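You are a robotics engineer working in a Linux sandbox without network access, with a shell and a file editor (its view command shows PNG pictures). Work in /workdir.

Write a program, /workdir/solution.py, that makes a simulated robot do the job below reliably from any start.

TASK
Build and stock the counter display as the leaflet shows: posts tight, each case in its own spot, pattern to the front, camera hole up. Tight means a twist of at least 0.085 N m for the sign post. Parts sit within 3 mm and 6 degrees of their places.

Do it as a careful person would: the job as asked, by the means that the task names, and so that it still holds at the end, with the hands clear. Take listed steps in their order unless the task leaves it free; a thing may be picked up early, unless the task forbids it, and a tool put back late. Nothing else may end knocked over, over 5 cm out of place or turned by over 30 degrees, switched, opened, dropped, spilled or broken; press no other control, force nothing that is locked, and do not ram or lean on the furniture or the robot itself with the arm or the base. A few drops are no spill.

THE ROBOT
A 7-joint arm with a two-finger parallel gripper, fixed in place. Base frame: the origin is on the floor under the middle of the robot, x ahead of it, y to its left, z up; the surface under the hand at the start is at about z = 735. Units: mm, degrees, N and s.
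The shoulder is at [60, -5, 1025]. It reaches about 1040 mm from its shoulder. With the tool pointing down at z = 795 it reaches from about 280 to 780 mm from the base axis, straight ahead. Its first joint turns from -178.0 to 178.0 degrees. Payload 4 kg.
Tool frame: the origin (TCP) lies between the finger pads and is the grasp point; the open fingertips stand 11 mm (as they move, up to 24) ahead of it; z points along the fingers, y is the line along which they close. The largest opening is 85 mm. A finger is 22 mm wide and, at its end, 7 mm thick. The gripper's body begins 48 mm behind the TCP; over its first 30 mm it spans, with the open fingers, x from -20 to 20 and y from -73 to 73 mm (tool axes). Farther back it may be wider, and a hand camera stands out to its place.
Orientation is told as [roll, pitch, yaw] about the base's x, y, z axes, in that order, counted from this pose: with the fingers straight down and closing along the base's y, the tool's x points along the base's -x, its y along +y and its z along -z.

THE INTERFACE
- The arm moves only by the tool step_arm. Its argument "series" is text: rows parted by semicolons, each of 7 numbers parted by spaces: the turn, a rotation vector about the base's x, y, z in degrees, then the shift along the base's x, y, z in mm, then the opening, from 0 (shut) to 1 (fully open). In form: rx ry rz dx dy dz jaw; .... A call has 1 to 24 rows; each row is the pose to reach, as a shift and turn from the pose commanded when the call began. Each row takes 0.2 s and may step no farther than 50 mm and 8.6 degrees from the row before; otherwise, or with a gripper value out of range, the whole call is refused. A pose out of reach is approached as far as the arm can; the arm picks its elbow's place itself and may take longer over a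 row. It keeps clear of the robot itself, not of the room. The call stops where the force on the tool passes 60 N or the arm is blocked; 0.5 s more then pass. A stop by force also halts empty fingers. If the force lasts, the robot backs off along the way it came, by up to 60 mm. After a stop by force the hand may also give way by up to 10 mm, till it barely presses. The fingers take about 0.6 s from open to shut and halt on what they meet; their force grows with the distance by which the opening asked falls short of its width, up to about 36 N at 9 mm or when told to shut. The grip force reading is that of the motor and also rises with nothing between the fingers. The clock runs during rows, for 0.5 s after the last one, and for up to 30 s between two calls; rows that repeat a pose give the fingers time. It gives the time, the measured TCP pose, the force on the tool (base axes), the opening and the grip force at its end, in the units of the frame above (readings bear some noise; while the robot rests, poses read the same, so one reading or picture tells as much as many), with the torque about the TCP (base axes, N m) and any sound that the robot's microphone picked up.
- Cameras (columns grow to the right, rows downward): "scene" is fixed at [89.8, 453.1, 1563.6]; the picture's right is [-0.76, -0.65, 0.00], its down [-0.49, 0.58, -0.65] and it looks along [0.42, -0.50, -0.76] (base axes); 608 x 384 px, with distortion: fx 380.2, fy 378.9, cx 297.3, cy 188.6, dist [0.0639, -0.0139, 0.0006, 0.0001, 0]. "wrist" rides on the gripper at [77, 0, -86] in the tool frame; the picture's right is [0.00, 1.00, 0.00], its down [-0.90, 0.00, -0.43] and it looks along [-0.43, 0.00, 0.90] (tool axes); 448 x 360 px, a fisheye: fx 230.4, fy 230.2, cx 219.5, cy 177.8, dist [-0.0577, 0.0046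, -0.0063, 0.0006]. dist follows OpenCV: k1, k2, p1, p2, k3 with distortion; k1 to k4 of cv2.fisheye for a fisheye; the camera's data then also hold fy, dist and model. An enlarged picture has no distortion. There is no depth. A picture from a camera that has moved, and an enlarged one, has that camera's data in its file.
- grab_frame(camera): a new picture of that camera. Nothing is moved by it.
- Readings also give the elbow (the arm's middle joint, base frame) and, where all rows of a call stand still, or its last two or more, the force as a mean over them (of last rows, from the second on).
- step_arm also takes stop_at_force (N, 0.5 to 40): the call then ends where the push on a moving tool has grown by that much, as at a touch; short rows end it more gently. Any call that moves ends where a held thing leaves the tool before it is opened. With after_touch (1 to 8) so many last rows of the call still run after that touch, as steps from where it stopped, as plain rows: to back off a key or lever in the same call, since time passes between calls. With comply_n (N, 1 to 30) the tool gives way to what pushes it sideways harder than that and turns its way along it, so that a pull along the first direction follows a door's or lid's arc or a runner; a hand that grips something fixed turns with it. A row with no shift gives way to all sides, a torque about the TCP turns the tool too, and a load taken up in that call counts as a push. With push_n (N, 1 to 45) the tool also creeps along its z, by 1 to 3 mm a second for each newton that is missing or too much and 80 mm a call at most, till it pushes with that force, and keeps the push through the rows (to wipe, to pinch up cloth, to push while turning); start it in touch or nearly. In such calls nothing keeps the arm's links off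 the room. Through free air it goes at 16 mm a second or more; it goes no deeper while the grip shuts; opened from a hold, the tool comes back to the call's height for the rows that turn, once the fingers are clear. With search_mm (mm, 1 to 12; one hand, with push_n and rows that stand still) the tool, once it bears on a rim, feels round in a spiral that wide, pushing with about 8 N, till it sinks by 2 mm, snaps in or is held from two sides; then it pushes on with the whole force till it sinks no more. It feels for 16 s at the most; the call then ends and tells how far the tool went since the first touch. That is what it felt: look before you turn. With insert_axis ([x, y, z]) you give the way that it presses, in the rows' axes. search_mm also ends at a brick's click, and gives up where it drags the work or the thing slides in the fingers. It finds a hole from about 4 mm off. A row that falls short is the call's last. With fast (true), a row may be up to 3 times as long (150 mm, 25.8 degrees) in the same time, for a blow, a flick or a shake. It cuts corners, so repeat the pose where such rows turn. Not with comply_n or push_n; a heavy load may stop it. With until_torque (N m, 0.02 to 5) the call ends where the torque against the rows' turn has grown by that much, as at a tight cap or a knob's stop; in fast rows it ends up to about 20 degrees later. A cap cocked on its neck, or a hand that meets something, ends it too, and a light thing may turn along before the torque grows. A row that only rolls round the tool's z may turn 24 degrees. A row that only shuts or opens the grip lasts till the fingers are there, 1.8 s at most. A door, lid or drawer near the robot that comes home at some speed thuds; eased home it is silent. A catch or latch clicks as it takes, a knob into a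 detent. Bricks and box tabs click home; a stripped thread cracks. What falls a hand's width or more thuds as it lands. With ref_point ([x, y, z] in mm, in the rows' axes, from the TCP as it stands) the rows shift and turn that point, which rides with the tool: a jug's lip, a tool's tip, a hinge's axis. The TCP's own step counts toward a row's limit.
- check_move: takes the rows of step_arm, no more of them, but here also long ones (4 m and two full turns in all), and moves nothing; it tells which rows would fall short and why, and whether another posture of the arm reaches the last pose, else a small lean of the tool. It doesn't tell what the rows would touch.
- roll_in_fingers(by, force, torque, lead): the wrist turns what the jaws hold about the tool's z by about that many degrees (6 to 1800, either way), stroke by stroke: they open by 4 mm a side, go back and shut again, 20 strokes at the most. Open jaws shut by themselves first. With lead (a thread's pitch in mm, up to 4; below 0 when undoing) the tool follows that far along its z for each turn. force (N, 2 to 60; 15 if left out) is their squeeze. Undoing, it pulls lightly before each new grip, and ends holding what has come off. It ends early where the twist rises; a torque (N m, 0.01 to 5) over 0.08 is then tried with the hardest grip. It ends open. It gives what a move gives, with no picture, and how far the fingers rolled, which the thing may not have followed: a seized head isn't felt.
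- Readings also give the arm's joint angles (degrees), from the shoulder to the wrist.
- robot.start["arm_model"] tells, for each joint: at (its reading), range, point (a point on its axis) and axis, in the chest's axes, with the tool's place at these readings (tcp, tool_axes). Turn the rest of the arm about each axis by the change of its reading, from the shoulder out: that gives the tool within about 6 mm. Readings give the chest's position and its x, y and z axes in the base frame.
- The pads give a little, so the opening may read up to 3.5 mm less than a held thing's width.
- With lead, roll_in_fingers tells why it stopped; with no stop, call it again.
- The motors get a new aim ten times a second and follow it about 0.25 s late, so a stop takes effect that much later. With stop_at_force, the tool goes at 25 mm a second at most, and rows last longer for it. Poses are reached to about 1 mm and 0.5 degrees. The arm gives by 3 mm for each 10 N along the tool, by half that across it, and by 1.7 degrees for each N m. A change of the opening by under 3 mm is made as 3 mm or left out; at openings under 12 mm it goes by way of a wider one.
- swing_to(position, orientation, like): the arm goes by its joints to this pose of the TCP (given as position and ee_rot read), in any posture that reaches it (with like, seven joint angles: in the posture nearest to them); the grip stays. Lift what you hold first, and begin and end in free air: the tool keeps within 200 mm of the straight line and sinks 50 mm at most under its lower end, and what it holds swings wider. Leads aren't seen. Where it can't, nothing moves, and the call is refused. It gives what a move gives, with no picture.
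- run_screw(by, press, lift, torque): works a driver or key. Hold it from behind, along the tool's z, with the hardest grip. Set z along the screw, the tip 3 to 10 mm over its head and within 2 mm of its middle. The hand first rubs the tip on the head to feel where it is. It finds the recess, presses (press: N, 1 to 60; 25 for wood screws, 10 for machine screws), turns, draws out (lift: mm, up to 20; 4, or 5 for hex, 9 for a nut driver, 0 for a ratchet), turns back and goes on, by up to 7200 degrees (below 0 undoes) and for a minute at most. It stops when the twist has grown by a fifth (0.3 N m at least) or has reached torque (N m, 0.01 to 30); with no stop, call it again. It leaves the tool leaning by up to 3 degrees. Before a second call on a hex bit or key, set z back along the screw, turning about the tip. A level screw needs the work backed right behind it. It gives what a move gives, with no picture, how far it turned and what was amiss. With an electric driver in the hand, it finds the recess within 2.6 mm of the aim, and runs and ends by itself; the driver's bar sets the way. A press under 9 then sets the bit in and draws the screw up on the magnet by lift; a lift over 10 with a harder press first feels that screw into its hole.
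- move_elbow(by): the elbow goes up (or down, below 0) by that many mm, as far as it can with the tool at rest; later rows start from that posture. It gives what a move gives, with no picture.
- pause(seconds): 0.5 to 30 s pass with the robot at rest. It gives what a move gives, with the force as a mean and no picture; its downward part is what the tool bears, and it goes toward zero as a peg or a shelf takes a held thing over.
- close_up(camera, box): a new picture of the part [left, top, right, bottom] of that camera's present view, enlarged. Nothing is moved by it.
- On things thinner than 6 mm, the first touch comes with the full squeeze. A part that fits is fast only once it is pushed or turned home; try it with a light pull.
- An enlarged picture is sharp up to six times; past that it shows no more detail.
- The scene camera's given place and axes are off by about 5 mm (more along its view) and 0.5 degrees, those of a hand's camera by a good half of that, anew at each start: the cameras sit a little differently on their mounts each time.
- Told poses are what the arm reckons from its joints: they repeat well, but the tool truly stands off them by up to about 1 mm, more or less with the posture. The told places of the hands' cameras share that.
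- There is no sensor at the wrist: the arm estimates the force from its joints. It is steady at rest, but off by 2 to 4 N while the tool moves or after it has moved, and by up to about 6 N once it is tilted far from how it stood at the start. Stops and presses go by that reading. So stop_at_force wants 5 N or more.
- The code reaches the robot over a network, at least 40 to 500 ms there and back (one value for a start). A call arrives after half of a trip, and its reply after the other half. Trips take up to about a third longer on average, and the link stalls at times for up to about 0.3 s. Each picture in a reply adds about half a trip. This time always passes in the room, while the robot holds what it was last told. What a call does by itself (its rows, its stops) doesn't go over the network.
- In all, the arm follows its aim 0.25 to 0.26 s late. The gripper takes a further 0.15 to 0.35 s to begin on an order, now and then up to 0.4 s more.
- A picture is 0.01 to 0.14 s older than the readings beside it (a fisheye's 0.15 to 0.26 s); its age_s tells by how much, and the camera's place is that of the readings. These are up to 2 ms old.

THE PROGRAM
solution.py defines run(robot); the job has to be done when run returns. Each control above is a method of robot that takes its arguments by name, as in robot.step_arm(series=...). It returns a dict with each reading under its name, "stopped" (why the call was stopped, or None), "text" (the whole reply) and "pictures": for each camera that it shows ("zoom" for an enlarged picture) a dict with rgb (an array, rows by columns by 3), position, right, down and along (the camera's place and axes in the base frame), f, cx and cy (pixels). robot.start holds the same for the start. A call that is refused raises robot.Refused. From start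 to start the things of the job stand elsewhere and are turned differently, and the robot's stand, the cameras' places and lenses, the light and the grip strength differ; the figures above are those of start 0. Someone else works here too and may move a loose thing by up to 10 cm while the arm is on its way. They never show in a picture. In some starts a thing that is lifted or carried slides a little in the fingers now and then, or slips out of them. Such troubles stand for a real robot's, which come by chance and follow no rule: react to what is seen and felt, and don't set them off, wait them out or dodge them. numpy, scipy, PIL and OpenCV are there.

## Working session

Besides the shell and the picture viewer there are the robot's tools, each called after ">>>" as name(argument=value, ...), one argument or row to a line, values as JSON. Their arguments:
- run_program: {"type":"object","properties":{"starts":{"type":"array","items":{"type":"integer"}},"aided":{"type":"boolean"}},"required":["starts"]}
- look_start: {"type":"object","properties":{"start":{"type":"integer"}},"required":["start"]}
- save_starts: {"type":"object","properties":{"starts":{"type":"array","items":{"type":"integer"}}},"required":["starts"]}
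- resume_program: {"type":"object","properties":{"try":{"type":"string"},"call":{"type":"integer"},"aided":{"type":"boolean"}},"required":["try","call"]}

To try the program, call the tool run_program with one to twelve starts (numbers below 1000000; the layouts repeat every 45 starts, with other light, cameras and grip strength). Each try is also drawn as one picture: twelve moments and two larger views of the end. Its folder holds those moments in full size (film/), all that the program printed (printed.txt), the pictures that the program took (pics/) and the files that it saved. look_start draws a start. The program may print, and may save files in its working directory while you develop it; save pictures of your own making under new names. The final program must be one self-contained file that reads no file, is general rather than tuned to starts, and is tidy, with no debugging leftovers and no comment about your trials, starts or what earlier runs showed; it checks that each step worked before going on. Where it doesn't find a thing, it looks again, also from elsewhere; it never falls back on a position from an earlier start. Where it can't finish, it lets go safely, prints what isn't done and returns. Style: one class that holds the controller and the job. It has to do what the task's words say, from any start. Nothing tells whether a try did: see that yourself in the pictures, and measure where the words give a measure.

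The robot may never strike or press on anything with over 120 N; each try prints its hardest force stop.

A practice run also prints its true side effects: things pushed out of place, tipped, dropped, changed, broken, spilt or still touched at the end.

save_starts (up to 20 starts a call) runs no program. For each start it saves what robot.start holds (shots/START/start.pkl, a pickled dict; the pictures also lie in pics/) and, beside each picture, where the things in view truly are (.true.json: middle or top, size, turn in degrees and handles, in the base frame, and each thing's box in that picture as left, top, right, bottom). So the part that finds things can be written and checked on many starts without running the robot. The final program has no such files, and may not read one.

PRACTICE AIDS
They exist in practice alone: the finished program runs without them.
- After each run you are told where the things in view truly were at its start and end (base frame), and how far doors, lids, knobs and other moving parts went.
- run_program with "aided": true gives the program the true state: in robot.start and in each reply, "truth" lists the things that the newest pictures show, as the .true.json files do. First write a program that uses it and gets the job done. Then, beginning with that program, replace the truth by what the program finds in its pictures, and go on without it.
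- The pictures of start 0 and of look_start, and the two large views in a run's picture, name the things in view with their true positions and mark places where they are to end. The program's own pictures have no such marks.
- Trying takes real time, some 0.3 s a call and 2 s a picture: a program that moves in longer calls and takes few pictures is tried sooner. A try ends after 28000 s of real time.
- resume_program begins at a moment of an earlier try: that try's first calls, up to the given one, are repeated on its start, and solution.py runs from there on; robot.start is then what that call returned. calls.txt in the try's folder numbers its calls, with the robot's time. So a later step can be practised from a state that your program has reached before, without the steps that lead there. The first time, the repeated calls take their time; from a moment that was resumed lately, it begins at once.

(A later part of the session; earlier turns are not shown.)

```bash
cd /workdir/dev/src; cat f_1find.py f_2plan.py
```

```text
    # ------------------------------------------------------------ finding things

    @staticmethod
    def new_part(kind, colour, place, carrier=None):
        return SimpleNamespace(kind=kind, colour=colour, shape=SHAPES[kind], pose=place, carrier=carrier,
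                               share=0.0, lost=False)

    def new_stand(self, kind, place, contents):
        """The tray or the rack, and after it the parts that stand in it."""
        stand = self.new_part(kind, 'wood', place)
        return [stand] + [self.new_part(name, colour, place @ spot_, stand) for name, colour, spot_ in contents]

    def forget(self, part):
        self.parts = [other for other in self.parts if other is not part]

    def loose(self, kind):
        """The parts of a kind that stand upright by themselves."""
        return [part for part in self.parts if part.kind == kind and part.carrier is None and part.pose[2, 2] > 0.995
                and part is not self.held and not part.lost]

    def surest(self, view, options, spread=(3, 3, 3, 0.7, 0.7, 2.5)):
        """Of several guesses, each a list of parts, the one that fits the view best, moved to fit."""
        for members in options:
            change, share = self.fit([view], members, spread)
            for part in members:
                part.pose, part.share = change @ part.pose, share
        best = max(options, key=lambda members: members[0].share, default=None)
        return best if best and best[0].share >= SURE_FIT else None

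    def find_plinth(self, view, middle, reach):
        guesses = spot(view, SHAPES['plinth'].face, 'wood', self.deck, middle, reach, 3)
        best = self.surest(view, [[self.new_part('plinth', 'wood', guess @ pose(turn=turn * UP))]
                                  for guess in guesses for turn in (0, 180)])
        return best and best[0]

    def find_tray(self, view, middle, reach):
        guesses = spot(view, SHAPES['tray'].face, 'wood', self.deck - 2, middle, reach, 2)
        best = self.surest(view, [self.new_stand('tray', guess @ pose(turn=turn * UP), TRAY)
                                  for guess in guesses if norm((guess - self.plinth.pose)[:2, 3]) > 170
                                  for turn in (0, 90, 180, 270)])
        if best:
            self.tray = best[0]
            self.parts += best
            self.shift(self.tray, levelled(self.tray.pose, self.deck - 2) @ inv(self.tray.pose))
            leaflet_stand = box((-170, 0, 0), (230, 40, 305))[None]
            self.keep_out += list(moved(self.tray.pose @ pose((0, 150, -22), (-25, 0, 0)), leaflet_stand))

    def find_rack(self, view, middle, reach):
        """Finds the rack by one of its cases, trying that case in each slot."""
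        for colour in ('teal', 'green', 'blue', 'yellow', 'orange'):
            for guess in spot(view, SHAPES['case'].face, colour, MAT + 6, middle, reach, 1):
                if guess[:3, 1] @ self.plinth.pose[:3, 1] < 0:
                    guess = guess @ pose(turn=180 * UP)
                options = [self.new_stand('rack', guess @ inv(slot), RACK) for _, _, slot in RACK]
                self.surest(view, options, (5, 5, 3, 0.4, 0.4, 2.5))
                for members in sorted(options, key=lambda members: -members[0].share):
                    if members[0].share >= SURE_FIT and self.name_cases(view, members[1:]):
                        self.rack = members[0]
                        self.parts += members
                        return

    @staticmethod
    def name_cases(view, cases):
        """Names the cases by the colours of their tops. Tells whether each colour was there."""
        top = np.array(list(product(np.linspace(-30, 30, 13), (-3, 0, 3), [148])))
        colours = sample(view.image, np.array([project(view, apply(case.pose, top)) for case in cases]))
        votes = np.array([tinted(colours, name).mean(1) for name in CASE_COLOURS])
        names, columns = linear_sum_assignment(-votes)
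        for name, column in zip(CASE_COLOURS, columns):
            cases[column].colour = name
        return votes[names, columns].min() > 0.3

    @staticmethod
    def settle(part):
        """Stands a loose part level on the mat or the bench, if it is nearly so."""
        height = part.pose[2, 3]
        level = MAT if height > (MAT + BENCH) / 2 else BENCH
        if part.kind in LOOSE and angle(part.pose[:3, 2], UP) < 1.5 and abs(height - level) < 3:
            part.pose = levelled(part.pose, np.clip(height, level - 1.8, level + 1.2), part.shape.face[2])

    def find_loose(self, view, middle, reach, kinds=LOOSE):
        """Follows the loose parts round a place, forgets those that are gone and takes note of new ones."""
        for kind in kinds:
            for part in self.loose(kind):
                if norm(part.pose[:2, 3] - middle[:2]) < reach:
                    shown = len(self.outline(view, [part], np.eye(4))[0])
                    if shown > 60 and not self.measure(part, [view], SPREADS[kind], least=SURE_FIT):
                        self.forget(part)
                    self.settle(part)
        for kind in kinds:
            colour, count = LOOSE[kind]
            missing = count - sum(part.kind == kind for part in self.parts)
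            guesses = spot(view, SHAPES[kind].face, colour, MAT, middle, reach, count + 3) if missing > 0 else []
            fresh = [[self.new_part(kind, colour, guess)] for guess in guesses]
            self.surest(view, fresh, SPREADS[kind] + np.array((1, 1, 0, 0, 0, 1)))
            for part, in sorted(fresh, key=lambda members: -members[0].share):
                free = clearance(part.pose[None], part.shape.boxes, self.obstacles(self.held)[1:])[0] > -4
                if part.share >= SURE_FIT and free and missing > 0:
                    self.settle(part)
                    self.parts.append(part)
                    missing -= 1

    def calibrate(self):
        """Finds how the camera truly sits on the hand, from views of the plinth all round."""
        sights = []
        for height, roll, lean in ((270, 0, 0), (180, -95, 0), (180, 95, 0), (230, 0, 24), (230, 0, -20)):
            bearing = self.bearing(self.plinth.pose[:3, 3])
            tool = tool_pose((*(self.plinth.pose[:3, 3] + height * UP), *pose(turn=bearing * UP)[:2, 0] * lean,
                              bearing + 180 + roll))
            self.travel(tool)
            view = self.close_view(apply(self.plinth.pose, self.plinth.shape.corners))
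            change, share = self.fit([view], [self.plinth], (5, 5, 5, 1.5, 1.5, 1.5))
            if share < SURE_FIT:
                return False
            points = self.outline(view, [self.plinth], change)[0][::6]
            sights.append((view, apply(inv(change @ self.plinth.pose), points), project(view, points)))

        def misses(x):
            for view, _, _ in sights:
                view.camera = view.told @ pose(x[:3], x[3:6])
            place = self.plinth.pose @ pose(x[6:9], x[9:])
            return np.concatenate([(project(view, apply(place, points)) - pixels).ravel()
                                   for view, points, pixels in sights] + [x / (5, 5, 5, .5, .5, .5, 9, 9, 9, 2, 2, 2)])

        best = least_squares(misses, np.zeros(12))
        self.mount_error = pose(best.x[:3], best.x[3:6])
        place = self.plinth.pose @ pose(best.x[6:9], best.x[9:])
        self.deck = place[2, 3]
        self.plinth.pose = levelled(place, self.deck)
        return np.sqrt(np.mean(best.fun ** 2)) < 1.0

    def start_up(self):
        """Finds the plinth, looking round the bench if need be, and calibrates the camera on it."""
        self.raise_elbow()
        bearing = self.bearing(self.tool[:3, 3])
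        for aside in (0, 0, 35, -35, 70, -70, 0):
            place = apply(pose(self.shoulder, (bearing + aside) * UP), (420, 0, SURVEY_LEVEL + 20 - self.shoulder[2]))
            self.travel(tool_pose((*place, 0, 0, bearing + aside + 180)))
            self.plinth = self.find_plinth(self.wide_view(), place, 450)
            if self.plinth:
                self.parts = [self.plinth]
                self.travel(pose((self.plinth.pose - self.tool)[:3, 3] * (1, 1, 0)) @ self.tool)
                if self.calibrate():
                    for slot in (step.on[0] for step in self.steps if step.kind == 'card'):
                        slot.part = self.new_part('slot', None, self.plinth.pose @ slot.seat, self.plinth)
                        self.parts.append(slot.part)
                    return
                self.move(raised(self.tool, SURVEY_LEVEL - self.tool[2, 3]), 25.0)
        raise RuntimeError('the plinth was not found')

    def find_again(self, stand):
        """Looks from well above for the plinth, the tray or the rack, which someone may have moved."""
        used = []
        for _ in range(3):
            used.append(self.vantage(stand.pose[:3, 3], 420, used, SURVEY_LEVEL - 30, stand))
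            self.travel(used[-1])
            view, known = self.wide_view(), stand.pose
            for reaches in ([3], [20, 6, 3], [60, 20, 6, 3]):
                for reach in reaches:
                    change, share = self.fit([view], self.family(stand), (reach, reach, 0.1, 0.01, 0.01, reach / 5))
                    self.shift(stand, change)
                if share >= GOOD_FIT and self.measure(stand, [view], STAND_SPREAD, least=FAIR_FIT):
                    return
                self.shift(stand, known @ inv(stand.pose))
        raise RuntimeError(f'the {stand.kind} was not found')

    def fallen_poses(self, part, views, middle, reach):
        """Guesses at a lost part: where it was, in a seat or a slot, or lying any way up on the mat or a stand."""
        guesses = [part.pose] + [self.plinth.pose @ step.seat for step in self.steps if step.kind == part.kind]
        guesses += [stand.pose @ place for stand, contents in ((self.tray, TRAY), (self.rack, RACK))
                    for kind, _, place in contents if kind == part.kind]
        for top, view, (level, tilt) in product(AXES, views, ((MAT, 0), (self.deck, 0), (self.deck + 18, 11))):
            rest = resting(part.shape, top)
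            face = apply(rest, part.shape.corners).max(0)
            for guess in spot(view, face, part.colour, level, middle, reach, 4) if face[2] < STEADY else ():
                guesses += [guess @ pose(turn=turn * UP) @ pose(turn=(0, tilt, 0)) @ rest for turn in (0, 180)]
        centre = part.shape.corners.mean(0)
        known = [apply(other.pose, centre) for other in self.parts if other.kind == part.kind and other is not part]
        return [guess for guess in guesses if norm((apply(guess, centre) - middle)[:2]) < reach + 60
                and all(norm((apply(guess, centre) - place)[:2]) > 12 for place in known)]

    def find_lost(self, part):
        """Looks for a lost part from two sides, first round where it was and then patch by patch."""
        last = np.r_[apply(part.pose, part.shape.corners.mean(0))[:2], self.deck]
        size = norm(np.ptp(part.shape.corners, axis=0))
        level, used = self.deck + 40 + min(size, 260), []
        looks = [(last, 240 + size / 2), (last, 440)] + [(patch, 420) for patch in apply(self.plinth.pose, PATCHES)]
        for middle, distance in looks:
            views = []
            for _ in range(2):
                with suppress(RuntimeError):
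                    used.append(self.vantage(middle, distance, used[-3:], level, part))
                    self.travel(used[-1])
                    views.append(self.close_view(middle + ring(0.55 * distance, 0), 0))
            if self.refit(part, views, self.fallen_poses(part, views, middle, distance / 2), FALLEN_ROUNDS):
                part.carrier, part.lost = None, False
                return self.settle(part)
        raise RuntimeError('the part was not found')

    def refit(self, part, views, guesses, rounds):
        """Gives a part the pose that explains the most edges, if that fits well. Long parts seldom turn over."""
        size, middle = np.ptp(part.shape.corners, axis=0), pose(part.shape.corners.mean(0))
        spread = np.r_[np.maximum((size + size.max()) / 45, 4),
                       np.minimum(900 / np.hypot(np.roll(size, 1), np.roll(size, 2)), 12)]
        obstacles, known, results = self.obstacles(part, self.held)[1:], part.pose, []
        for scale, by_chance, kept in rounds:
            results = []
            for part.pose in guesses:
                change, share = self.fit(views, [part], scale * spread, about=part.pose @ middle)
                place = change @ part.pose
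                sunk = clearance(place[None], part.shape.boxes, obstacles)[0] < (-4 if part.kind in (*LOOSE, 'post') else -19)
                share -= 0.5 * (sunk or apply(place, part.shape.edges[:, 0])[:, 2].min() < BENCH - 4)
                length = sum(self.outline(view, [part], change)[2].sum() for view in views)
                results.append(((share - by_chance) * length * (1 + size.max() / 3000 * place[2, 2]), share, place))
            results = sorted(results, key=lambda result: -result[0])[:kept]
            guesses = end_for_end(part.shape, [place for _, _, place in results])
        found = bool(results) and results[0][1] >= FAIR_FIT
        part.pose = results[0][2] if found else known
        return found

    def complete(self):
        counts = [sum(part.kind == kind for part in self.parts) >= count for kind, (_, count) in LOOSE.items()]
        return all(counts) and self.tray is not None and self.rack is not None

    def survey(self, enough):
        """Looks over the bench, patch by patch and then from other sides, until enough is known."""
        used = {}
        for patch in PATCHES * 3:
            if enough():
                return True
            middle = apply(self.plinth.pose, patch)
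            with suppress(RuntimeError):
                tool = self.vantage(middle, 400, used.setdefault(patch, []), SURVEY_LEVEL - 30)
                used[patch].append(tool)
                if self.tray is None and self.tool[2, 3] < SURVEY_LEVEL - 40:
                    self.move(raised(self.tool, SURVEY_LEVEL - self.tool[2, 3]), 25.0)
                self.travel(tool)
                if self.tray is None or self.rack is None:
                    view = self.wide_view()
                    if self.tray is None:
                        self.find_tray(view, middle, 260)
                    if self.rack is None:
                        self.find_rack(view, middle, 260)
                self.find_loose(self.close_view(middle + ring(200, 0), 0), middle, 220)
        return enough()

    # ------------------------------------------------------------ choosing grips

    def seat(self, step):
        """Where a step's part belongs, following the play of the parts that carry it."""
        seat = self.plinth.pose @ step.seat
        if not step.on:
            return seat
        ends = np.outer(SIDES, (SHAPES[step.kind].face[0], 0, 0))
        carriers = step.on[0], step.on[-1]
        ends = np.array([apply(inv(seat) @ on.part.pose @ inv(on.seat) @ step.seat, end)
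                         for on, end in zip(carriers, ends)])
        return seat @ pose(ends.mean(0) * (1, 1, 0), np.degrees((ends[1] - ends[0])[1] / norm(ends[1] - ends[0])) * UP)

    def difficulty(self, tools, width, *but):
        """The cost of working at each tool pose and of rising from it: near things and near the arm's limits."""
        tools = np.concatenate([raised(tools, by) for by in (0, 14, 32, 48)])
        pins = [moved(part.pose, part.shape.pins) for part in self.parts if not any(part is other for other in but)]
        obstacles = np.concatenate([self.obstacles(*but)[1:], *pins])
        gaps = clearance(tools, hand_boxes(width + LET_GO), obstacles, 12.0).reshape(4, -1).min(0)
        strain = self.posture(tools)[1].reshape(4, -1)[:3].max(0)
        beyond = (strain > 1) | (angle(tools[:len(gaps), :3, 2], -UP) > 57)
        return 0.25 * (12 - gaps) ** 2 + 60 * np.maximum(1 - gaps, 0) + 20 * strain ** 2 + 500 * beyond

    def best_placing(self, step, part, hold, width):
        """The cost of the best way to set a part down, and the part's poses in the seat as it enters and ends."""
        rule = HANDLING[step.kind]
        turn, cant, short = np.array(list(product(rule.turns, rule.cants, rule.shorts))).T
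        tipped = pose(turn=np.outer(cant, unit(np.cross(hold[:3, 1], UP))))
        lift = short + width / 2 * np.abs(np.sin(np.radians(cant)))
        aside = tipped[:, :3, 2] * (1, 1, 0) * (rule.entry - lift[:, None]) / 2
        round_ = pose(turn=np.outer(turn, UP))
        corner = pose((np.sign(hold[0, 3]) * (part.shape.face[0] - CORNER), 0, CORNER))
        tipped = tipped @ corner @ pose(turn=(0, np.sign(hold[0, 3]) * rule.dip, 0)) @ inv(corner)
        enter = round_ @ pose((0, rule.bias, rule.entry)) @ tipped
        end = round_ @ pose(np.outer(lift, UP) - aside) @ tipped
        tools = self.seat(step) @ end @ hold
        costs = self.difficulty(tools, width, part) + 0.8 * np.abs(cant) + 0.6 * short
        if step.kind == 'post':
            costs += 0.1 * np.abs(self.posture(tools)[0][:, 6] - 40)
        best = costs.argmin()
        return costs[best], SimpleNamespace(enter=enter[best], end=end[best], round=round_[best])

    def best_parking(self, part, top, hold, width):
        """The cost of the best way to lay a part on the mat with one of its axes up, and the tool pose for it."""
        x, y, yaw = np.array([(*place, yaw) for place in PARKING for yaw in range(0, 360, 30)]).T
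        places = self.plinth.pose @ pose(np.c_[x, y, 0 * x + MAT - self.deck], np.outer(yaw, UP))
        places = places @ resting(part.shape, top)
        costs = self.difficulty(places @ hold, width, part) + 1e3 * (lowest(places @ hold, hand_boxes(width)) < MAT)
        costs += 10 * (25 - clearance(places, part.shape.boxes, self.obstacles(part)[1:]))
        costs += 0.05 * norm((places - self.plinth.pose)[:, :2, 3], axis=1)
        return costs.min(), places[costs.argmin()] @ hold

    def reaching(self, part, holds, width):
        """The tool poses for some holds, raised to clear what the part lies on, and their costs."""
        tools, hand = part.pose @ holds, np.concatenate([hand_boxes(width), hand_boxes(width + 13)])
        lifts = np.maximum(lowest(part.pose, part.shape.boxes) + 1.7 - lowest(tools, hand), 0)
        tools = pose(np.outer(lifts, UP)) @ tools
        lever = norm((tools @ (0, 0, fingertip(width), 1))[:, :2] - apply(part.pose, part.shape.corners.mean(0))[:2], axis=1)
        costs = self.difficulty(tools, width + 4, part) + lifts + 0.08 * lever + (lever / 20) ** 2
        costs += 1e3 * ((lifts > 9) | (clearance(tools, hand_boxes(width)[12:], moved(part.pose, part.shape.boxes)) < 2))
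        for miss in self.misses:
            costs += 40 * (norm((tools - miss)[:, :3] * (30, 30, 30, 1), axis=(1, 2)) < 10)
        return tools, costs + 0.004 * np.abs(self.posture(tools)[0][:, 6] - self.reading['joint angles'][6])

    def direct_grips(self, step, part):
        """Ways to take a part straight to its seat, each with a function that tells the cost of the rest."""
        rule, face = HANDLING[part.kind], part.shape.face
        cants = np.array(rule.pick_cants, float)
        for yaw, offset, lean, less in product(rule.yaws, rule.offsets, rule.leans, rule.shallower):
            width = 2 * face[1 if yaw % 180 == 0 else 0]
            height = face[2] - rule.depth + less + 11 * abs(np.sin(np.radians(lean)))
            grasp = pose(height * UP, yaw * UP) @ DOWN @ pose((offset, 0, 0))
            wrist = pose(turn=(0, lean, 0)) @ pose(-fingertip(width) * UP)
            tools, costs = self.reaching(part, grasp @ pose(turn=np.outer(cants, AXES[0])) @ wrist, width)
            costs += 2.5 * np.abs(cants) - 0.04 * offset + 0.2 * abs(lean) + max(2 * less, -0.05 * less)
            hold = inv(part.pose) @ tools[0]
            yield SimpleNamespace(cost=costs.min(), tool=tools[costs.argmin()], hold=hold, width=width, slack=3.0,
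                                  rest=partial(self.best_placing, step, part, hold, width), parks=False)

    def parking_grips(self, part):
        """Ways to move a part to a free spot on the mat, as much nearer to upright as one grip allows."""
        points, up = part.shape.edges[:, 0], part.pose[2, :3]
        middle, size = (points.min(0) + points.max(0)) / 2, np.ptp(points, axis=0)
        turns_left = [0 if top[2] == 1 else 1 if 0 < np.abs(np.cross(top, UP)) @ size < 70 else 2 for top in AXES]
        for across in (axis for axis in AXES if abs(axis) @ size < 70 and abs(axis @ up) < 0.7):
            width, down = abs(across) @ size, -unit(up - across * (across @ up))
            grasp = pose(middle)
            grasp[:3, :3] = np.c_[np.cross(across, down), across, down]
            length, _, height = size @ np.abs(grasp[:3, :3]) / 2
            offset, depth, lean, cant = np.array(list(product(
                both_ways(0.35 * length, 0.7 * length), (min(2 * height - 8, 26), min(height, 13)),
                both_ways(15, 30, 45), both_ways(10, 20, 30)))).T
            holds = grasp @ pose(np.c_[offset, 0 * offset, depth - height], np.outer(lean, AXES[1]))
            holds = holds @ pose(turn=np.outer(cant, AXES[0])) @ pose(-fingertip(width) * UP)
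            tools, costs = self.reaching(part, holds, width)
            costs += HARD + 0.1 * np.abs(lean) + 1.5 * np.abs(cant) + (26 - depth)
            for k, (top, left) in product(np.argsort(costs), zip(AXES, turns_left)):
                hold = inv(part.pose) @ tools[k] @ pose(turn=(-cant[k], 0, 0))
                if hold[:3, 2] @ top < -0.55 and across @ top == 0 and abs(top) @ size < STEADY and costs[k] < 3 * HARD:
                    yield SimpleNamespace(cost=costs[k] + 60 * left, tool=tools[k], hold=hold, width=width, parks=True,
                                          slack=3 + abs(cant[k]) / 3, rest=partial(self.best_parking, part, top, hold, width))

    def best_grip(self, step, part):
        """The cheapest way to take a part: its cost, the tool pose, the hold and the width between the pads."""
        best = SimpleNamespace(cost=np.inf)
        for plans in (self.direct_grips(step, part), self.parking_grips(part) if part.kind in LOOSE else ()):
            for plan in sorted(plans, key=lambda plan: plan.cost) if best.cost > HARD else ():
                if plan.cost < best.cost:
                    cost, plan.end = plan.rest()
                    plan.cost += cost
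                    best = plan if plan.cost < best.cost else best
        return best
```

```bash
cd /workdir/dev/src; cat f_3act.py f_4job.py
```

```text
    # ------------------------------------------------------------ taking and setting down

    def candidates(self, step):
        """The known parts that would do for a step."""
        taken = [other.part for other in self.steps if other is not step]
        return [part for part in self.parts if part.kind == step.kind and part.colour == step.colour
                and not any(part is other for other in taken)]

    def choose(self, step):
        """The part that is easiest to take for a step; it is searched for if none is known."""
        if not self.survey(lambda: bool(self.candidates(step))):
            step.part = self.new_part(step.kind, step.colour, self.seat(step))
            step.part.lost = True
            self.parts.append(step.part)
            raise RuntimeError('the part was not found')
        return min(self.candidates(step), key=lambda part: self.best_grip(step, part).cost
                   + 0.01 * norm((part.pose - self.seat(step))[:2, 3]) - 3 * HARD * (part is step.part))

    def close_up_of(self, part):
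        return self.close_view(apply(part.pose, part.shape.corners), 16)

    def look_round(self, part):
        """Brings a part's stand and the loose parts near it up to date. Tells whether the part is still known."""
        view = self.wide_view()
        if part.carrier is not None and not self.measure(part.carrier, [view], STAND_SPREAD):
            raise RuntimeError(f'the {part.carrier.kind} was not seen')
        self.find_loose(view, part.pose[:3, 3], 160)
        return any(part is other for other in self.parts)

    def clear_above(self, tool, least=0.0):
        """The pose raised by at least so much, and farther if the wide open hand needs it."""
        tools = pose(np.outer(np.arange(least, 330, 10), UP)) @ tool
        return tools[np.argmax(clearance(tools, hand_boxes(FULL_OPENING), self.obstacles()) > 8)]

    def fetch(self, step):
        """Takes the part for a step and lifts it clear. A loose part is measured from two sides first."""
        for _ in range(8):
            part = self.choose(step)
            plan, views = self.best_grip(step, part), []
            if plan.cost > 3 * HARD:
                step.part, part.lost = part, True
                raise RuntimeError('the part cannot be gripped where it lies')
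            above = self.clear_above(plan.tool @ pose(-(HANDLING[part.kind].depth + 55) * UP))
            if part.carrier is None:
                sides = np.array([self.clear_above(pose(above[:3, 1] * 60 * side) @ above) for side in SIDES])
                self.travel(sides[np.argmin(sides[:, 2, 3] + 100 * self.posture(sides)[1])])
                views.append(self.close_up_of(part))
            self.travel(above)
            count = len(self.parts)
            if not self.look_round(part):
                if part is step.part and len(self.parts) < count:
                    self.parts.append(part)
                    part.lost = True
                    raise RuntimeError('the part is not where it was left')
                continue
            step.part = part
            views.insert(0, self.close_up_of(part))
            if part.pose[2, 2] < 0.9:
                self.refit(part, views, end_for_end(part.shape, [part.pose]), FALLEN_ROUNDS[1:])
            if not self.measure(part, views, SPREADS[part.kind], least=FAIR_FIT - 0.03 * (TRIES - step.tries)):
                part.lost = True
                raise RuntimeError('the part was not seen from close by')
            self.settle(part)
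            expected, plan = plan.tool, self.best_grip(step, part)
            if norm((expected - plan.tool)[:3, 3]) < 30 and norm(turn_of(plan.tool @ inv(expected))) < 20:
                self.take(part, plan)
                if not plan.parks:
                    return
                self.park(plan.end @ inv(plan.hold))
        raise RuntimeError('the part could not be taken')

    def take(self, part, plan):
        rule = HANDLING[part.kind]
        self.misses.append(plan.tool)
        self.set_jaws(plan.width + 13)
        side = max(AXES @ part.pose[:3, :3].T, key=lambda normal: normal @ plan.tool[:3, 1])
        above = pose(unit(UP - side * side[2]) * (rule.depth + 6)) @ plan.tool
        self.move(raised(above, max(8.0, (self.tool - above)[2, 3] - 30)))
        self.trim(above)
        if self.sink(plan.tool, 3.0, 8) > 1.5:
            raise RuntimeError('the fingers met something')
        self.set_jaws(plan.width - rule.squeeze)
        if not plan.width - 4.5 < self.reading['grip_width'] < plan.width + plan.slack:
            raise RuntimeError('the fingers did not close on the part')
        self.held, self.width, part.carrier = part, max(plan.width, self.reading['grip_width']), None
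        self.source, self.misses = part.pose, []
        miss = inv(self.tool) @ part.pose @ plan.hold
        self.grip = pose(miss[:3, 3] * (1, 0, 1), turn_of(miss) * (0, 1, 0)) @ inv(plan.hold)
        self.move(raised(self.tool, 26 + rule.sag), 3.0)

    def park(self, place):
        """Sets the held part down away from its seat."""
        self.travel(raised(place @ inv(self.grip), 26 + HANDLING[self.held.kind].sag))
        for nudge in NUDGES:
            tool = place @ pose((*nudge, 0)) @ inv(self.grip)
            self.trim(raised(tool, 22))
            if self.sink(raised(tool, -1), 1.5, 6) < 7:
                self.let_go()
                return self.withdraw()
        raise RuntimeError('the part could not be set down')

    def find_grip(self, views):
        """Finds how the part sits in the fingers. The farther it seems to have slid, the better it has to fit."""
        part, rule = self.held, HANDLING[self.held.kind]
        known, pads = part.pose, self.tool @ pose((fingertip(self.width) - rule.depth / 2) * UP)
        tries = [(0, 0, (1, 0.3, 3, rule.wobble, 0.1, rule.wobble))]
        tries += [(*slide, (2, 0.3, 3.5, max(rule.wobble, 1), 1.7, rule.wobble)) for slide in SLIDES if slide[0] < rule.depth]
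        best, best_share, bar = known, 0.0, 0.0
        for number, (drop, swing, spread) in enumerate(tries):
            part.pose = raised(pads @ pose(turn=(0, swing, 0)) @ inv(pads) @ known, -drop)
            change, share = self.fit(views, [part], spread, pads)
            slid = inv(pads) @ change @ part.pose @ inv(known) @ pads
            merit = share - 0.06 * (number > 0) - 0.005 * (norm(slid[:3, 3]) + norm(turn_of(slid)))
            if merit > bar:
                best, best_share, bar = change @ part.pose, share, merit
            if bar > 0.72:
                break
        if best_share < 0.5:
            raise RuntimeError('the part was not seen in the hand')
        part.pose, self.grip = best, inv(self.tool) @ best

    def look_at_hand(self, step, earlier=()):
        """Measures how the part sits in the fingers and, in the same pictures, the display. Gives the close-ups.

        Earlier close-ups have the part in the same place before another background, and so tell the two apart.
        """
        part, rule = self.held, HANDLING[self.held.kind]
        part.pose = self.tool @ self.grip
        corners = apply(part.pose, part.shape.corners)
        views = [self.close_view(np.vstack([corners, apply(self.seat(step), ring(35, 0))]))]
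        if rule.aside:
            feet = corners[part.shape.corners[:, 2] < 1]
            views.append(self.close_view(feet[np.argsort(apply(inv(self.tool), feet)[:, 0])[-2:]]))
        for view in earlier:
            carried = self.tool @ inv(view.tool)
            view.tool, view.camera, view.hand = self.tool, carried @ view.camera, moved(carried, view.hand)
        self.find_grip([*views, *earlier])
        self.look_at_display([self.wide_view(), views[0]])
        for on in step.on:
            seen = on.kind == 'post' or self.measure(on.part, views, (0.5, 0.5, 0.01, 0.01, 0.01, 0.5), search=False)
            if on.kind == 'holder' and not seen and not self.measure(on.part, views, SEATED):
                on.part.lost = True
                raise RuntimeError('the holder was not seen')
        return views

    def look_at_display(self, views):
        self.shift(self.plinth, levelled(self.plinth.pose, self.deck) @ inv(self.plinth.pose))
        if not self.measure(self.plinth, views, STAND_SPREAD):
            raise RuntimeError('the plinth was not seen')

    def look_at_posts(self, posts):
        """Measures the tip of the post under the camera, which is far nearer to the hand than the plinth is."""
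        tips = [apply(post.pose, ring(8, SHOULDER + 10)) for post in posts]
        view = self.close_view(max(tips, key=lambda tip: apply(inv(self.tool), tip)[0, 0]))
        change, share = self.fit([view], posts, (1.5, 1.5, 0.3, 0.01, 0.01, 0.01))
        for post in posts if share >= GOOD_FIT else ():
            self.shift(post, change)

    def astray(self, place):
        """How far any corner of the held part is from where it would be at a place."""
        return np.abs(apply(self.held.pose - place, self.held.shape.corners)).max()

    def line_up(self, step):
        """Brings the held part to a little above its seat and measures it. Gives the placing and the close-ups."""
        rule, views = HANDLING[step.kind], []
        for _ in range(4):
            placing = self.best_placing(step, self.held, inv(self.grip), self.width)[1]
            waiting = pose((0, -rule.aside, 12 + rule.sag)) @ placing.enter
            self.travel(self.seat(step) @ waiting @ inv(self.grip))
            views = self.look_at_hand(step)
            if self.astray(self.seat(step) @ waiting) < 7:
                if step.kind == 'sign':
                    self.look_at_posts([on.part for on in step.on])
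                return placing, views
        raise RuntimeError('the part would not line up')

    def set_down(self, step):
        """Lowers the held part into its seat, a little to one side or another if it catches, and lets go."""
        for nudge in NUDGES:
            placing, views = self.line_up(step)
            enter, end = pose((*nudge, 2.5)) @ placing.enter, pose((*nudge, 0)) @ placing.end
            self.move(raised(self.seat(step) @ enter @ inv(self.grip), 1.5))
            self.look_at_hand(step, views)
            if self.astray(self.seat(step) @ enter) > 7:
                continue
            self.trim(self.seat(step) @ enter @ inv(self.grip))
            left = self.sink(self.seat(step) @ end @ inv(self.grip), 1.2, 6)
            if left < min(0.6 * (placing.enter - placing.end)[2, 3], HANDLING[step.kind].play):
                break
            self.move(raised(self.seat(step) @ enter @ inv(self.grip), 2), 2.0)
        else:
            raise RuntimeError('the part did not go in')
        self.let_go()
        step.part.pose, step.part.lost, step.turned = self.seat(step), True, 0.0
        step.part.carrier = self.plinth
        if step.kind != 'post':
            self.withdraw()
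            self.inspect(step)

    def screw(self, step):
        """Lines the hand up with a post that stands on its stud, and turns the post until it is tight."""
        step.part.lost = True
        middle = apply(step.part.pose, (SHOULDER - HANDLING['post'].depth + 4 + fingertip(14)) * UP)
        tool = tool_pose((*middle, 0, 0, self.here()[5]))
        if norm(self.tool[:3, 3] - middle) > 8:
            self.travel(raised(tool, 70))
            self.set_jaws(30)
        self.trim(tool)
        for _ in range(6):
            stop = self.command('roll_in_fingers', by=720, force=60, torque=TIGHT, lead=PITCH)
            step.turned += abs(self.reading['fingers rolled'])
            if stop and 'torque asked' not in stop:
                break
            if stop and (step.turned > 1000 or abs(self.reading['fingers rolled']) < 15):
                self.opening = self.reading['grip_width']
                self.withdraw()
                return self.inspect(step)
        raise RuntimeError('the post did not get tight')

    def let_go(self):
        self.held.pose = self.tool @ self.grip
        self.held = None
        self.set_jaws(self.width + LET_GO)

    def withdraw(self):
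        """Rises until the hand is free, and opens it wide."""
        self.move(raised(self.tool, 22), 3.0)
        self.move(self.clear_above(self.tool, 25))
        self.set_jaws(FULL_OPENING)

    def sits(self, step):
        """Whether the foot of a step's part is in its seat, whichever way round it fits."""
        part, seat = step.part, self.seat(step)
        feet = part.shape.corners[part.shape.corners[:, 2] < 1]
        for turn in HANDLING[step.kind].turns:
            turned = part.pose @ pose(turn=turn * UP)
            off = np.abs(apply(inv(seat) @ turned, feet) - feet)
            if off.max() < 7.0 and (off[:, 2].max() < 3.8 or step.kind == 'post'):
                part.pose, part.carrier = turned if off.max() < 3.8 and step.kind != 'post' else seat, self.plinth
                return True
        return False

    def inspect(self, step):
        """Looks whether a step's part sits in its seat: from where the hand is, and if in doubt from other sides."""
        part, used, views = step.part, [], []
        tipping = SPREADS[part.kind][3] if part.kind in ('case', 'card') else 0.0
        spreads = np.add(SEATED, (0, 0, 0, tipping, 0, 0)), np.maximum(SPREADS[part.kind], (2, 2, 5, 0, 0, 0))
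        part.lost = True
        self.look_at_display([self.wide_view()])
        for repeat in range(3):
            if repeat:
                part.pose = self.seat(step)
                self.travel(self.vantage(apply(part.pose, part.shape.face[2] * UP), 220, used, subject=part))
            used.append(self.tool)
            views = [self.close_up_of(part), *views[:1]]
            if self.measure(part, views, *spreads) and self.sits(step):
                part.lost = False
                return
        raise RuntimeError('the part does not sit right')

    def straighten(self, step):
        """A case tips forward in its holder. Rocking it back sets its foot to the front wall, and it stays upright."""
        case, seat = step.part, self.seat(step)
        if apply(inv(self.plinth.pose @ step.seat) @ case.pose, case.shape.face[2] / 2 * UP)[1] > -2.2:
            return
        opening, height = 36.0, case.shape.face[2] - 10
        tools = np.array([[seat @ pose((0, face - 11, height + fingertip(opening)), yaw * UP) @ DOWN
                           for yaw in (90, 270)] for face in (-23, 8)])
        costs = sum(self.difficulty(pair, opening, case) for pair in tools)
        costs += 0.01 * np.abs(self.posture(tools[0])[0][:, 6] - self.reading['joint angles'][6])
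        free, pushed = tools[:, costs.argmin()]
        self.set_jaws(opening)
        self.travel(raised(free, 25))
        self.trim(free)
        self.move(pushed, 2.5)
        self.move(free, 2.0)
        case.pose = seat @ pose((0, -0.8, 0), (1, 0, 0))
        self.withdraw()
        self.inspect(step)
    # ------------------------------------------------------------ the whole job

    def install(self, step):
        """Does one step of the leaflet, or what is left of it."""
        if step.part is None or step.part.carrier is not self.plinth:
            if self.held is None:
                self.fetch(step)
            self.set_down(step)
        if step.kind == 'post':
            self.screw(step)
        if step.kind == 'case':
            self.straighten(step)
        step.done = True

    def recover(self, trouble):
        """Gets the hand free after something has gone wrong, and finds the stand that may have been moved."""
        if self.held is None:
            self.set_jaws(self.reading['grip_width'] + LET_GO)
            self.withdraw()
        else:
            self.move(raised(self.tool, 15), 3.0)
        for stand in (self.plinth, self.tray, self.rack):
            if stand is not None and (stand.kind in trouble or stand is self.plinth and 'tight' in trouble):
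                self.find_again(stand)

    def attempt(self, step, action, stake=1):
        """Runs an action for a step, at the cost of some of the step's tries if it goes wrong."""
        try:
            action(step)
        except RuntimeError as trouble:
            print(f'{step.kind}: {trouble}')
            step.tries -= stake
            with suppress(RuntimeError):
                self.recover(str(trouble))

    def track_down(self, step):
        """Finds a step's lost part. If it is not in its seat, it may have upset others as it fell."""
        self.find_lost(step.part)
        if not self.sits(step):
            step.done, self.upset = False, True

    def check(self, step):
        top = apply(step.part.pose, step.part.shape.face[2] * UP)
        self.travel(self.vantage(top, 200, subject=step.part))
        self.inspect(step)
        if step.kind == 'case':
            self.straighten(step)

    def review(self):
        """Looks again at each part on the display, but for those that are vouched for by a part which they carry."""
        self.upset, self.reviewed = False, True
        for step in reversed(self.steps):
            if step.done and not any(on is step for other in self.steps if other.done for on in other.on):
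                self.attempt(step, self.check)

    def put_back(self):
        """Lets go of a part that cannot be fitted, where it was taken from."""
        with suppress(RuntimeError):
            self.park(self.source)
        if self.held is not None:
            with suppress(RuntimeError):
                self.sink(raised(self.tool, -400), 20.0, 6)
                self.let_go()
                self.withdraw()

    def work(self):
        """Does the steps in their order. Lost parts are tracked down first, and the display is reviewed last."""
        while True:
            open_steps = [step for step in self.steps if step.tries > 0]
            lost = [step for step in open_steps if step.part is not None and step.part.lost]
            ready = [step for step in open_steps if not step.done and all(on.done and not on.part.lost for on in step.on)]
            if lost:
                self.attempt(lost[0], self.track_down, 3)
            elif self.held is not None and not (ready and ready[0].part is self.held):
                self.put_back()
                if self.held is not None:
                    return
            elif ready and not self.upset:
                self.attempt(ready[0], self.install)
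                self.reviewed = False
            elif self.upset or not self.reviewed:
                self.review()
            else:
                return


    def build(self):
        """Does the whole job, takes the hand away and tells what is not done."""
        try:
            self.start_up()
            self.survey(self.complete)
            self.work()
        except RuntimeError as trouble:
            print(trouble)
        with suppress(RuntimeError):
            self.withdraw()
        undone = [f'step {number} ({step.kind})' for number, step in enumerate(self.steps, 1)
                  if not step.done or step.part.lost]
        print('Not done: ' + ', '.join(undone) if undone else 'The display is built and stocked.')
```

```bash
cd /workdir/dev/src; cat harness.py; cat main_all.py main_drop.py main_final.py; cat main_win2.py
```

```text
# ================================================================ development harness
import os, pickle, time, json, traceback
np.set_printoptions(precision=2, suppress=True, linewidth=200)


class Counted:
    def __init__(self, robot, n=0):
        self._r, self.n, self.start, self.Refused = robot, n, robot.start, robot.Refused
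        self.truth = robot.start.get('truth')

    def __getattr__(self, name):
        def call(**k):
            self.n += 1
            try: r = getattr(self._r, name)(**k)
            except self.Refused as e:
                self.n -= 1; print('   refused', name, e, {a: b for a, b in k.items() if a != 'series'}); raise
            with open('moves.txt', 'a') as f: say(self.n, name, r.get('clock'), r.get('position'), r.get('ee_rot'), r.get('contact_force'), r.get('grip_width'), r.get('joint angles'), (k.get('series') or '').split(';')[-1], len((k.get('series') or '').split(';')), file=f)
            if name == 'roll_in_fingers': print('   [%d] rolled' % self.n, r.get('fingers rolled'), r.get('grip_force'))
            if r.get('truth'): self.truth = r['truth']
            if r.get('stopped'): print('   [%d] %s stopped: %s' % (self.n, name, r['stopped']), r.get('position'), r.get('contact_force'))
            if 'left the' in (r.get('stopped') or ''): NOTES.append('[%d] LEFT' % self.n)
            if 'sound' in r.get('text', ''): print('   [%d]' % self.n, [l for l in r['text'].split('\n') if 'sound' in l])
            return r
        return call


def six(T):
    return np.r_[T[:3, 3], turn_of(T)]


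def overlay(self, view, members, change, name):
    im = cv2.resize(np.clip(view.image, 0, 255).astype(np.uint8)[:, :, ::-1], None, fx=2, fy=2, interpolation=cv2.INTER_CUBIC)
    P, T, _, _ = self.outline(view, members, change)
    if len(P) > 3:
        off, _, trust, gates = nearest_edges(view, P, T, 0.5, None)
        for u, ok in zip(project(view, P), (trust > 0) & (np.abs(off) < 0.8 * gates)):
            cv2.circle(im, tuple(int(round(((a + .5) * 2 - .5) * 16)) for a in u), 14, (0, 255, 0) if ok else (0, 0, 255), -1, cv2.LINE_AA, 4)
    os.makedirs('ov', exist_ok=True)
    cv2.imwrite('ov/' + name + '.jpg', im)


class Dev(DisplayBuilder):
    draw = True
    nfit = 0

    def fit(self, views, members, spread, about=None, search=True):
        f = members[0].pose if about is None else about
        change, share = super().fit(views, members, spread, about, search)
        if about is not None and spread[0] > 1 and (members[0] is self.held or spread[0] > 1.5): return change, share
        self.nfit += 1
        n = getattr(self.robot, 'n', 0)
        print('   [%d] fit#%d %s%s %.2f d=%s -> %s' % (n, self.nfit, members[0].kind, '+' * (len(members) > 1), share, six(inv(f) @ change @ f), six(change @ members[0].pose)))
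        if self.draw:
            os.makedirs('fits', exist_ok=True)
            index = lambda q: next((i for i, p in enumerate(self.parts) if p is q), None)
            strip = lambda p: dict(kind=p.kind, colour=p.colour, pose=p.pose.copy())
            pickle.dump(dict(parts=[strip(p) for p in self.parts if not any(p is m for m in members)], members=[strip(m) for m in members], keep_out=self.keep_out, spread=spread, frame=f, search=search, change=change, share=share, held=members[0] is self.held,
                             views=[{a: b for a, b in v.__dict__.items() if a not in ('image', 'maps')} for v in views]), open('fits/%03d_%d_%s.pkl' % (n, self.nfit, members[0].kind), 'wb'))
            for k, v in enumerate(views): overlay(self, v, members, change, '%03d_%d_%s%d' % (n, self.nfit, members[0].kind, k))
        return change, share

    def as_view(self, picture):
        v = super().as_view(picture); v.call = getattr(self.robot, 'n', 0)
        return v

    def look_at_hand(self, step, earlier=()):
        before = self.grip
        views = super().look_at_hand(step, earlier)
        d = six(self.grip @ inv(before)); d[:3] = (inv(before) @ np.r_[0, 0, 0, 1] - inv(self.grip) @ np.r_[0, 0, 0, 1])[:3]
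        if norm(d[:3]) > 3 or norm(d[3:]) > 3: note(self, 'slid %s' % d.round(1))
        return views

    def take(self, part, plan):
        print('  take', part.kind, part.colour, 'hold', coordinates(plan.hold, 0), 'cost %.1f' % plan.cost, 'parks' * plan.parks, 'tool', coordinates(plan.tool, 0), 'j', self.posture(plan.tool))
        if plan.parks or plan.cost > 80: note(self, 'cost %d' % plan.cost + ' parks' * plan.parks)
        super().take(part, plan)
        print('  taken width', self.reading['grip_width'], 'force', self.reading['contact_force'], self.reading['joint angles'])

    def line_up(self, step):
        p, views = super().line_up(step)
        print('  lined up', step.kind, 'end', six(p.end), 'grip', coordinates(inv(self.grip), 0), self.reading['joint angles'])
        return p, views

    def inspect(self, step):
        try: super().inspect(step)
        finally: print('  inspected', step.kind, six(inv(self.seat(step)) @ step.part.pose), 'on plinth', six(inv(self.plinth.pose) @ step.part.pose))

    def sink(self, goal, pace, force):
        left = super().sink(goal, pace, force)
        if left > 3 + 5.5 * (self.held is not None and self.held.kind == 'post'): note(self, 'caught %.0f' % left)
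        print('  sank, left %.1f' % left, 'F', self.reading['contact_force'])
        return left

    def let_go(self):
        print('  let go at', six(inv(self.plinth.pose) @ self.tool @ self.grip), 'F', self.reading['contact_force'])
        super().let_go()

    drops = {}
    sends = 0

    def send(self, shifts, turns, **options):
        self.sends = self.sends + 1 if self.held is not None else 0
        k = next((k for k, s in enumerate(self.steps) if s.part is self.held), None) if self.held is not None else None
        if k in self.drops and self.sends == self.drops[k][0]:
            cut = max(1, int(len(shifts) * self.drops.pop(k)[1]))
            wide = min(85, self.width + 14) / 85
            rows = [(*turn, *shift, self.opening / 85 if i < cut - 2 else wide) for i, (shift, turn) in enumerate(zip(shifts[:cut + 1], turns[:cut + 1]))]
            rows += [rows[-1]] * 3
            self.robot.step_arm(series=';'.join(' '.join(f'{v:.3f}' for v in row) for row in rows[:24]))
            note(self, 'DROP')
            return super().send(np.zeros((4, 3)), np.zeros((4, 3)))
        return super().send(shifts, turns, **options)

    def find_lost(self, part):
        self.save()
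        super().find_lost(part)
        note(self, 'found %s up %s' % ((inv(self.plinth.pose) @ part.pose)[:3, 3].round(), part.pose[2, :3].round(2)))

    def attempt(self, step, action, stake=1):
        k = next(k for k, s in enumerate(self.steps) if s is step)
        print('=== step', k, step.kind, step.colour, action.__name__)
        super().attempt(step, action, stake)
        if action.__name__ == 'install': self.save()
        if NOTES: say(k, step.kind, *NOTES); NOTES.clear()

    def work(self):
        self.save(); self.draw = True
        P = inv(self.plinth.pose)
        print('mount', six(self.mount_error), 'plinth', six(self.plinth.pose))
        print(self.complete(), self.robot.n, ' '.join('%s%s(%d,%d,%d|%.2f)' % (p.kind[:3], (p.colour or ' ')[0] * (p.kind == 'case'), *(P @ p.pose)[:3, 3], p.share) for p in self.parts))
        if not self.complete(): say('survey incomplete')
        rng = np.random.default_rng(int(abs(self.plinth.pose[0, 3]) * 1000))
        self.drops = {int(rng.choice(ks)): (int(rng.integers(*SENDS)), rng.uniform(0.3, 0.9)) for ks in GROUPS}
        super().work()

    def save(self):
        d = {k: v for k, v in self.__dict__.items() if k != 'robot'}
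        d['reading'] = {k: v for k, v in d['reading'].items() if k != 'pictures'}
        os.makedirs('st', exist_ok=True)
        pickle.dump(d, open('st/%d.pkl' % self.robot.n, 'wb'))
        print('== saved at call', self.robot.n, 'clock', self.reading['clock'], 'real %.0f' % (time.time() - T0), flush=True)

    @classmethod
    def restore(cls, robot, path):
        self = cls.__new__(cls)
        self.__dict__.update(pickle.load(open(path, 'rb')))
        self.robot = robot
        for p in self.parts: p.shape = SHAPES[p.kind]
        for p in self.parts: p.lost = getattr(p, 'lost', False)
        return self


NOTES, GROUPS, SENDS, LAST = [], [], (2, 4), 99


def note(b, text):
    NOTES.append('[%d] %s' % (b.robot.n, text)); print('  NOTE', text)


T0 = time.time()
import builtins
say = builtins.print


def print(*a, **k):
    with open('log.txt', 'a') as f: say(*a, file=f)
    if len(a) == 1 and isinstance(a[0], str) and a[0].split(':')[0] in HANDLING: NOTES.append(a[0][:70])


def run(robot):
    b = Dev(Counted(robot)); b.draw = False
    b.steps = b.steps[:LAST]
    try: b.build()
    except Exception as e:
        say('crashed at call', b.robot.n, repr(e)); print(traceback.format_exc())
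    b.save()
    say('not done:', [k for k, s in enumerate(b.steps) if not s.done or s.part.lost], 'calls', b.robot.n)


def run(robot):
    b = Dev(Counted(robot)); b.draw = False
    b.steps = b.steps[:LAST]
    try: b.build()
    except Exception as e:
        say('crashed at call', b.robot.n, repr(e)); print(traceback.format_exc())
    b.save()
    say('not done:', [k for k, s in enumerate(b.steps) if not s.done or s.part.lost], 'calls', b.robot.n)


LAST = 8
GROUPS = [(2, 3), (4,), (5, 6, 7)]


def run(robot):
    DisplayBuilder(robot).build()
def run(robot):
    import copy
    b = Dev(Counted(robot)); b.draw = False
    b.start_up(); b.survey(b.complete); b.draw = True
    S = b.steps
    for k in (9,):
        for _ in range(3):
            if S[k].part is not None and S[k].part.lost: b.attempt(S[k], b.track_down)
            if not S[k].done: b.attempt(S[k], b.install)
    c = copy.copy(S[16]); c.colour = 'orange'; c.part = None
    b.fetch(c)
    def probe(x, y, yaw, mode=None):
        placing, views = b.line_up(c)
        side = np.sign(inv(b.grip)[0, 3])
        enter = pose((x * side, y, 2.5)) @ pose((30 * side, 0, 0), yaw * side * UP) @ pose((-30 * side, 0, 0)) @ placing.enter
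        b.move(raised(b.seat(c) @ enter @ inv(b.grip), 1.5))
        b.look_at_hand(c, views)
        b.trim(b.seat(c) @ enter @ inv(b.grip))
        at = six(inv(b.seat(c)) @ b.tool @ b.grip @ inv(pose((x * side, y, 2.5)) @ placing.enter))
        z0 = b.tool[2, 3]
        left = b.sink(raised(b.seat(c) @ enter @ inv(b.grip), -15), 1.2, 6)
        text = '%.0f(w%.1f)' % (15 - left, at[5] * side)
        if mode and left > 3:
            p0 = b.plinth.pose.copy(); t0 = b.reading['clock']
            if mode == 'search':
                b.send(np.zeros((2, 3)), np.zeros((2, 3)), push_n=6, search_mm=3, insert_axis=[0, 0, -1])
            else:
                ph = np.arange(1, 21); ax = b.seat(c)[:3, 1]
                ref = (apply(b.tool @ b.grip, (30 * side, 0, 0)) - b.tool[:3, 3]).tolist()
                b.send(np.outer(2.0 * np.sin(ph * np.pi / 5) * (ph <= 20), ax), np.outer(1.5 * np.sin(ph * np.pi / 10), UP), push_n=5, ref_point=ref)
            text += '>%.0f[%s t%.0f F%s]' % (z0 - b.tool[2, 3], (b.reading['stopped'] or '')[:60], b.reading['clock'] - t0, b.reading['contact_force'])
            b.move(raised(b.tool, 10), 2.0)
            b.move(raised(b.seat(c) @ enter @ inv(b.grip), 2), 2.0)
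            b.look_at_display([b.wide_view()])
            text += 'p%.1f' % norm((b.plinth.pose - p0)[:2, 3])
        else:
            b.move(raised(b.seat(c) @ enter @ inv(b.grip), 2), 2.0)
        return text
    try:
        say('yaw', *['%.1f:%s' % (w, probe(0, 0.2, w)) for w in (-1.8, -1.2, -0.6, 0, 0.6, 1.2, 1.8)])
        say('x', *['%.1f:%s' % (x, probe(x, 0.2, 0)) for x in (-3, -2, -1, 0, 1, 2, 3)])
        for mode in ('wiggle', 'search'):
            for n in ((0, 1.8, 0), (0, -1.5, 0), (0, 0, 1.5), (0, 0, -1.5)):
                say(mode, n, probe(*n, mode))
    except RuntimeError as e:
        say('trouble', e)
```

```bash
cd /workdir; ls; ls tries 2>/dev/null | tail -20; grep -h "stopped" tries/035*/log.txt | grep -v "push on\|grown" | cut -c1-330 | head -12
```

```text
dev
pics
runs
shots
solution.py
start0
tmpgrep: tries/035*/log.txt: No such file or directory
```

```bash
cd /workdir/dev; cat off.py lg.sh t24.py t31.py
```

```text
import sys, json, glob, pickle, os
sys.path.insert(0, '/workdir/dev')
import lib
from lib import *
import builtins
print = builtins.print
lib.print = builtins.print
class NoRobot:
    n = 0
def load(path):
    b = Dev.restore(NoRobot(), path); b.draw = False
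    return b
def pic(path):
    d = json.load(open(path.replace('.png', '.json')))
    d['rgb'] = cv2.imread(path)[:, :, ::-1]
    return d
def view_of(b, path, width=85.0, wide=None):
    d = pic(path)
    v = b.as_view(d)
    if wide: tool = b.as_view(pic(wide)).told @ inv(b.mount)
    else: tool = v.told @ inv(b.mount)
    v.tool = tool
    v.hand = moved(tool, hand_boxes(width))
    return v
def draw(b, v, members, change=np.eye(4), scale=2):
    im = cv2.resize(np.clip(v.image, 0, 255).astype(np.uint8)[:, :, ::-1], None, fx=scale, fy=scale, interpolation=cv2.INTER_CUBIC)
    P, T, _, _ = b.outline(v, members, change)
    off, _, trust, gates = nearest_edges(v, P, T, 0.5, None)
    for u, ok in zip(project(v, P), (trust > 0) & (np.abs(off) < 0.8 * gates)):
        cv2.circle(im, tuple(int(round(((a + .5) * scale - .5) * 16)) for a in u), 14, (0, 255, 0) if ok else (0, 0, 255), -1, cv2.LINE_AA, 4)
    return im
def pic_of(run, call):
    d = '/workdir/runs/' + run
    looks = [int(l.split()[0]) for l in open(d + '/calls.txt') if 'close_up' in l or 'grab_frame' in l]
    files = sorted((f for f in glob.glob(d + '/pics/*.png') if not os.path.basename(f).startswith('000')), key=lambda f: int(os.path.basename(f).split('_')[0]))
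    return files[looks.index(call)]
def quiet():
    lib.print = lambda *a, **k: None
def load_fit(path):
    """-> builder, views, members, record"""
    d = pickle.load(open(path, 'rb')); run = path.split('/')[-3]
    b = DisplayBuilder.__new__(DisplayBuilder); b.keep_out = d['keep_out']
    members = [b.new_part(p['kind'], p['colour'], p['pose']) for p in d['members']]
    b.parts = [b.new_part(p['kind'], p['colour'], p['pose']) for p in d['parts']] + members
    views = []
    for v in d['views']:
        v = SimpleNamespace(**v, maps={})
        v.image = cv2.GaussianBlur(np.asarray(cv2.imread(pic_of(run, v.call))[:, :, ::-1], np.float32), (0, 0), 0.7); views.append(v)
    return b, views, members, d
def last_state(run, upto=1e9):
    fs = [f for f in glob.glob(f'/workdir/runs/{run}/st/*.pkl') if int(os.path.basename(f)[:-4]) <= upto]
    return load(max(fs, key=lambda f: int(os.path.basename(f)[:-4])))
#!/bin/sh
# usage: lg.sh run [grep -v pattern]
sed 's/np.float64//; s/; the commanded pose.*got//; s/the force on the tool changed by as much as was asked/FORCE/; s/  */ /g; s/ j (array.*//' /workdir/runs/$1/log.txt | cut -c1-190 | grep -v "^ File\|^ [a-z~^]*[.(=]\|^ *~\|^Traceback\|saved at\|^$" | grep -v "${2:-XXXX}"
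from off import *
import time
quiet()
ims=[]
def views_at(b,run,call):
    looks=[int(l.split()[0]) for l in open(f'/workdir/runs/{run}/calls.txt') if 'close_up' in l]
    k=looks.index(call); out=[]
    for c in looks[k-1:k+1]:
        l=next(l for l in open(f'/workdir/runs/{run}/moves.txt') if l.startswith(f'{c} ') or l.startswith(f'{c-1} '))
        L=[l for l in open(f'/workdir/runs/{run}/moves.txt') if int(l.split()[0])<=c and ' step_arm ' in l][-1]
        import re; a=re.findall(r'\[[^\]]*\]',L)
        b.reading.update(position=eval(a[0]),ee_rot=eval(a[1]),grip_width=85.0)
        out.append(b.as_view(pic(pic_of(run,c))))
    return out
for a in sys.argv[1:]:
    run,call=a.split(':'); call=int(call)
    b=last_state(run,call); b.misses=[]; part=next(p for p in b.parts if p.lost); step=next(s for s in b.steps if s.part is part)
    views=views_at(b,run,call)
    last=np.r_[apply(part.pose, part.shape.corners.mean(0))[:2], b.deck]
    t=time.time(); G=b.fallen_poses(part,views,last,120+norm(np.ptp(part.shape.corners,axis=0))/4); t1=time.time()
    found=part.pose if b.refit(part,views,G,FALLEN_ROUNDS) else None; found=None if found is None else part.pose; t2=time.time()
    if found is None: print(a,'not found'); continue
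    part.pose,part.carrier,part.lost=found,None,False; b.settle(part)
    sh=b.fit(views,[part],(.1,)*6,search=False)[1]
    p=b.best_grip(step,part)
    print(a,part.kind,len(G),'%.2f'%sh,(inv(b.plinth.pose)@found)[:3,3].round(),found[2,:3].round(2),'| cost %.0f'%p.cost,*(('parks',(p.end@inv(p.hold))[2,:3].round()) if p.parks else ()),'w',p.width,'hold',p.hold[:3,3].round(),p.hold[:3,2].round(2),'tool',coordinates(p.tool,0)[3:].round(),'t %.0f %.0f %.0f'%(t1-t,t2-t1,time.time()-t2))
    c=project(views[-1],apply(found,part.shape.corners.mean(0))); im=draw(b,views[-1],[part]); 
    r=340 if part.kind in('shelf','post') else 200
    ims.append(cv2.resize(cv2.getRectSubPix(im,(2*r,2*r),tuple(map(float,c*2))),(360,360),interpolation=cv2.INTER_AREA))
while len(ims)%4: ims.append(0*ims[0])
cv2.imwrite(os.environ.get('OUT','/workdir/tmp/m.png'),np.vstack([np.hstack(ims[i:i+4]) for i in range(0,len(ims),4)]))
from off import *
quiet()
b=load('/workdir/runs/033_start1/st/297.pkl'); step=b.steps[1]; part=step.part; part.lost=False; b.misses=[]
print(six(inv(b.plinth.pose)@part.pose), part.pose[:3,:3].round(2))
plans=sorted(b.direct_grips(step,part),key=lambda p:p.cost)
for p in plans[:6]:
    c,e=p.rest()
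    tool=p.tool
    print('%.0f %.0f'%(p.cost,c),coordinates(tool,0).round(),p.hold[:3,3].round(),p.hold[:3,2].round(2),b.posture(tool)[1].round(2), clearance(tool[None],hand_boxes(25),b.obstacles(part)[1:]), clearance(tool[None],hand_boxes(14)[12:],moved(part.pose,part.shape.boxes)))
```

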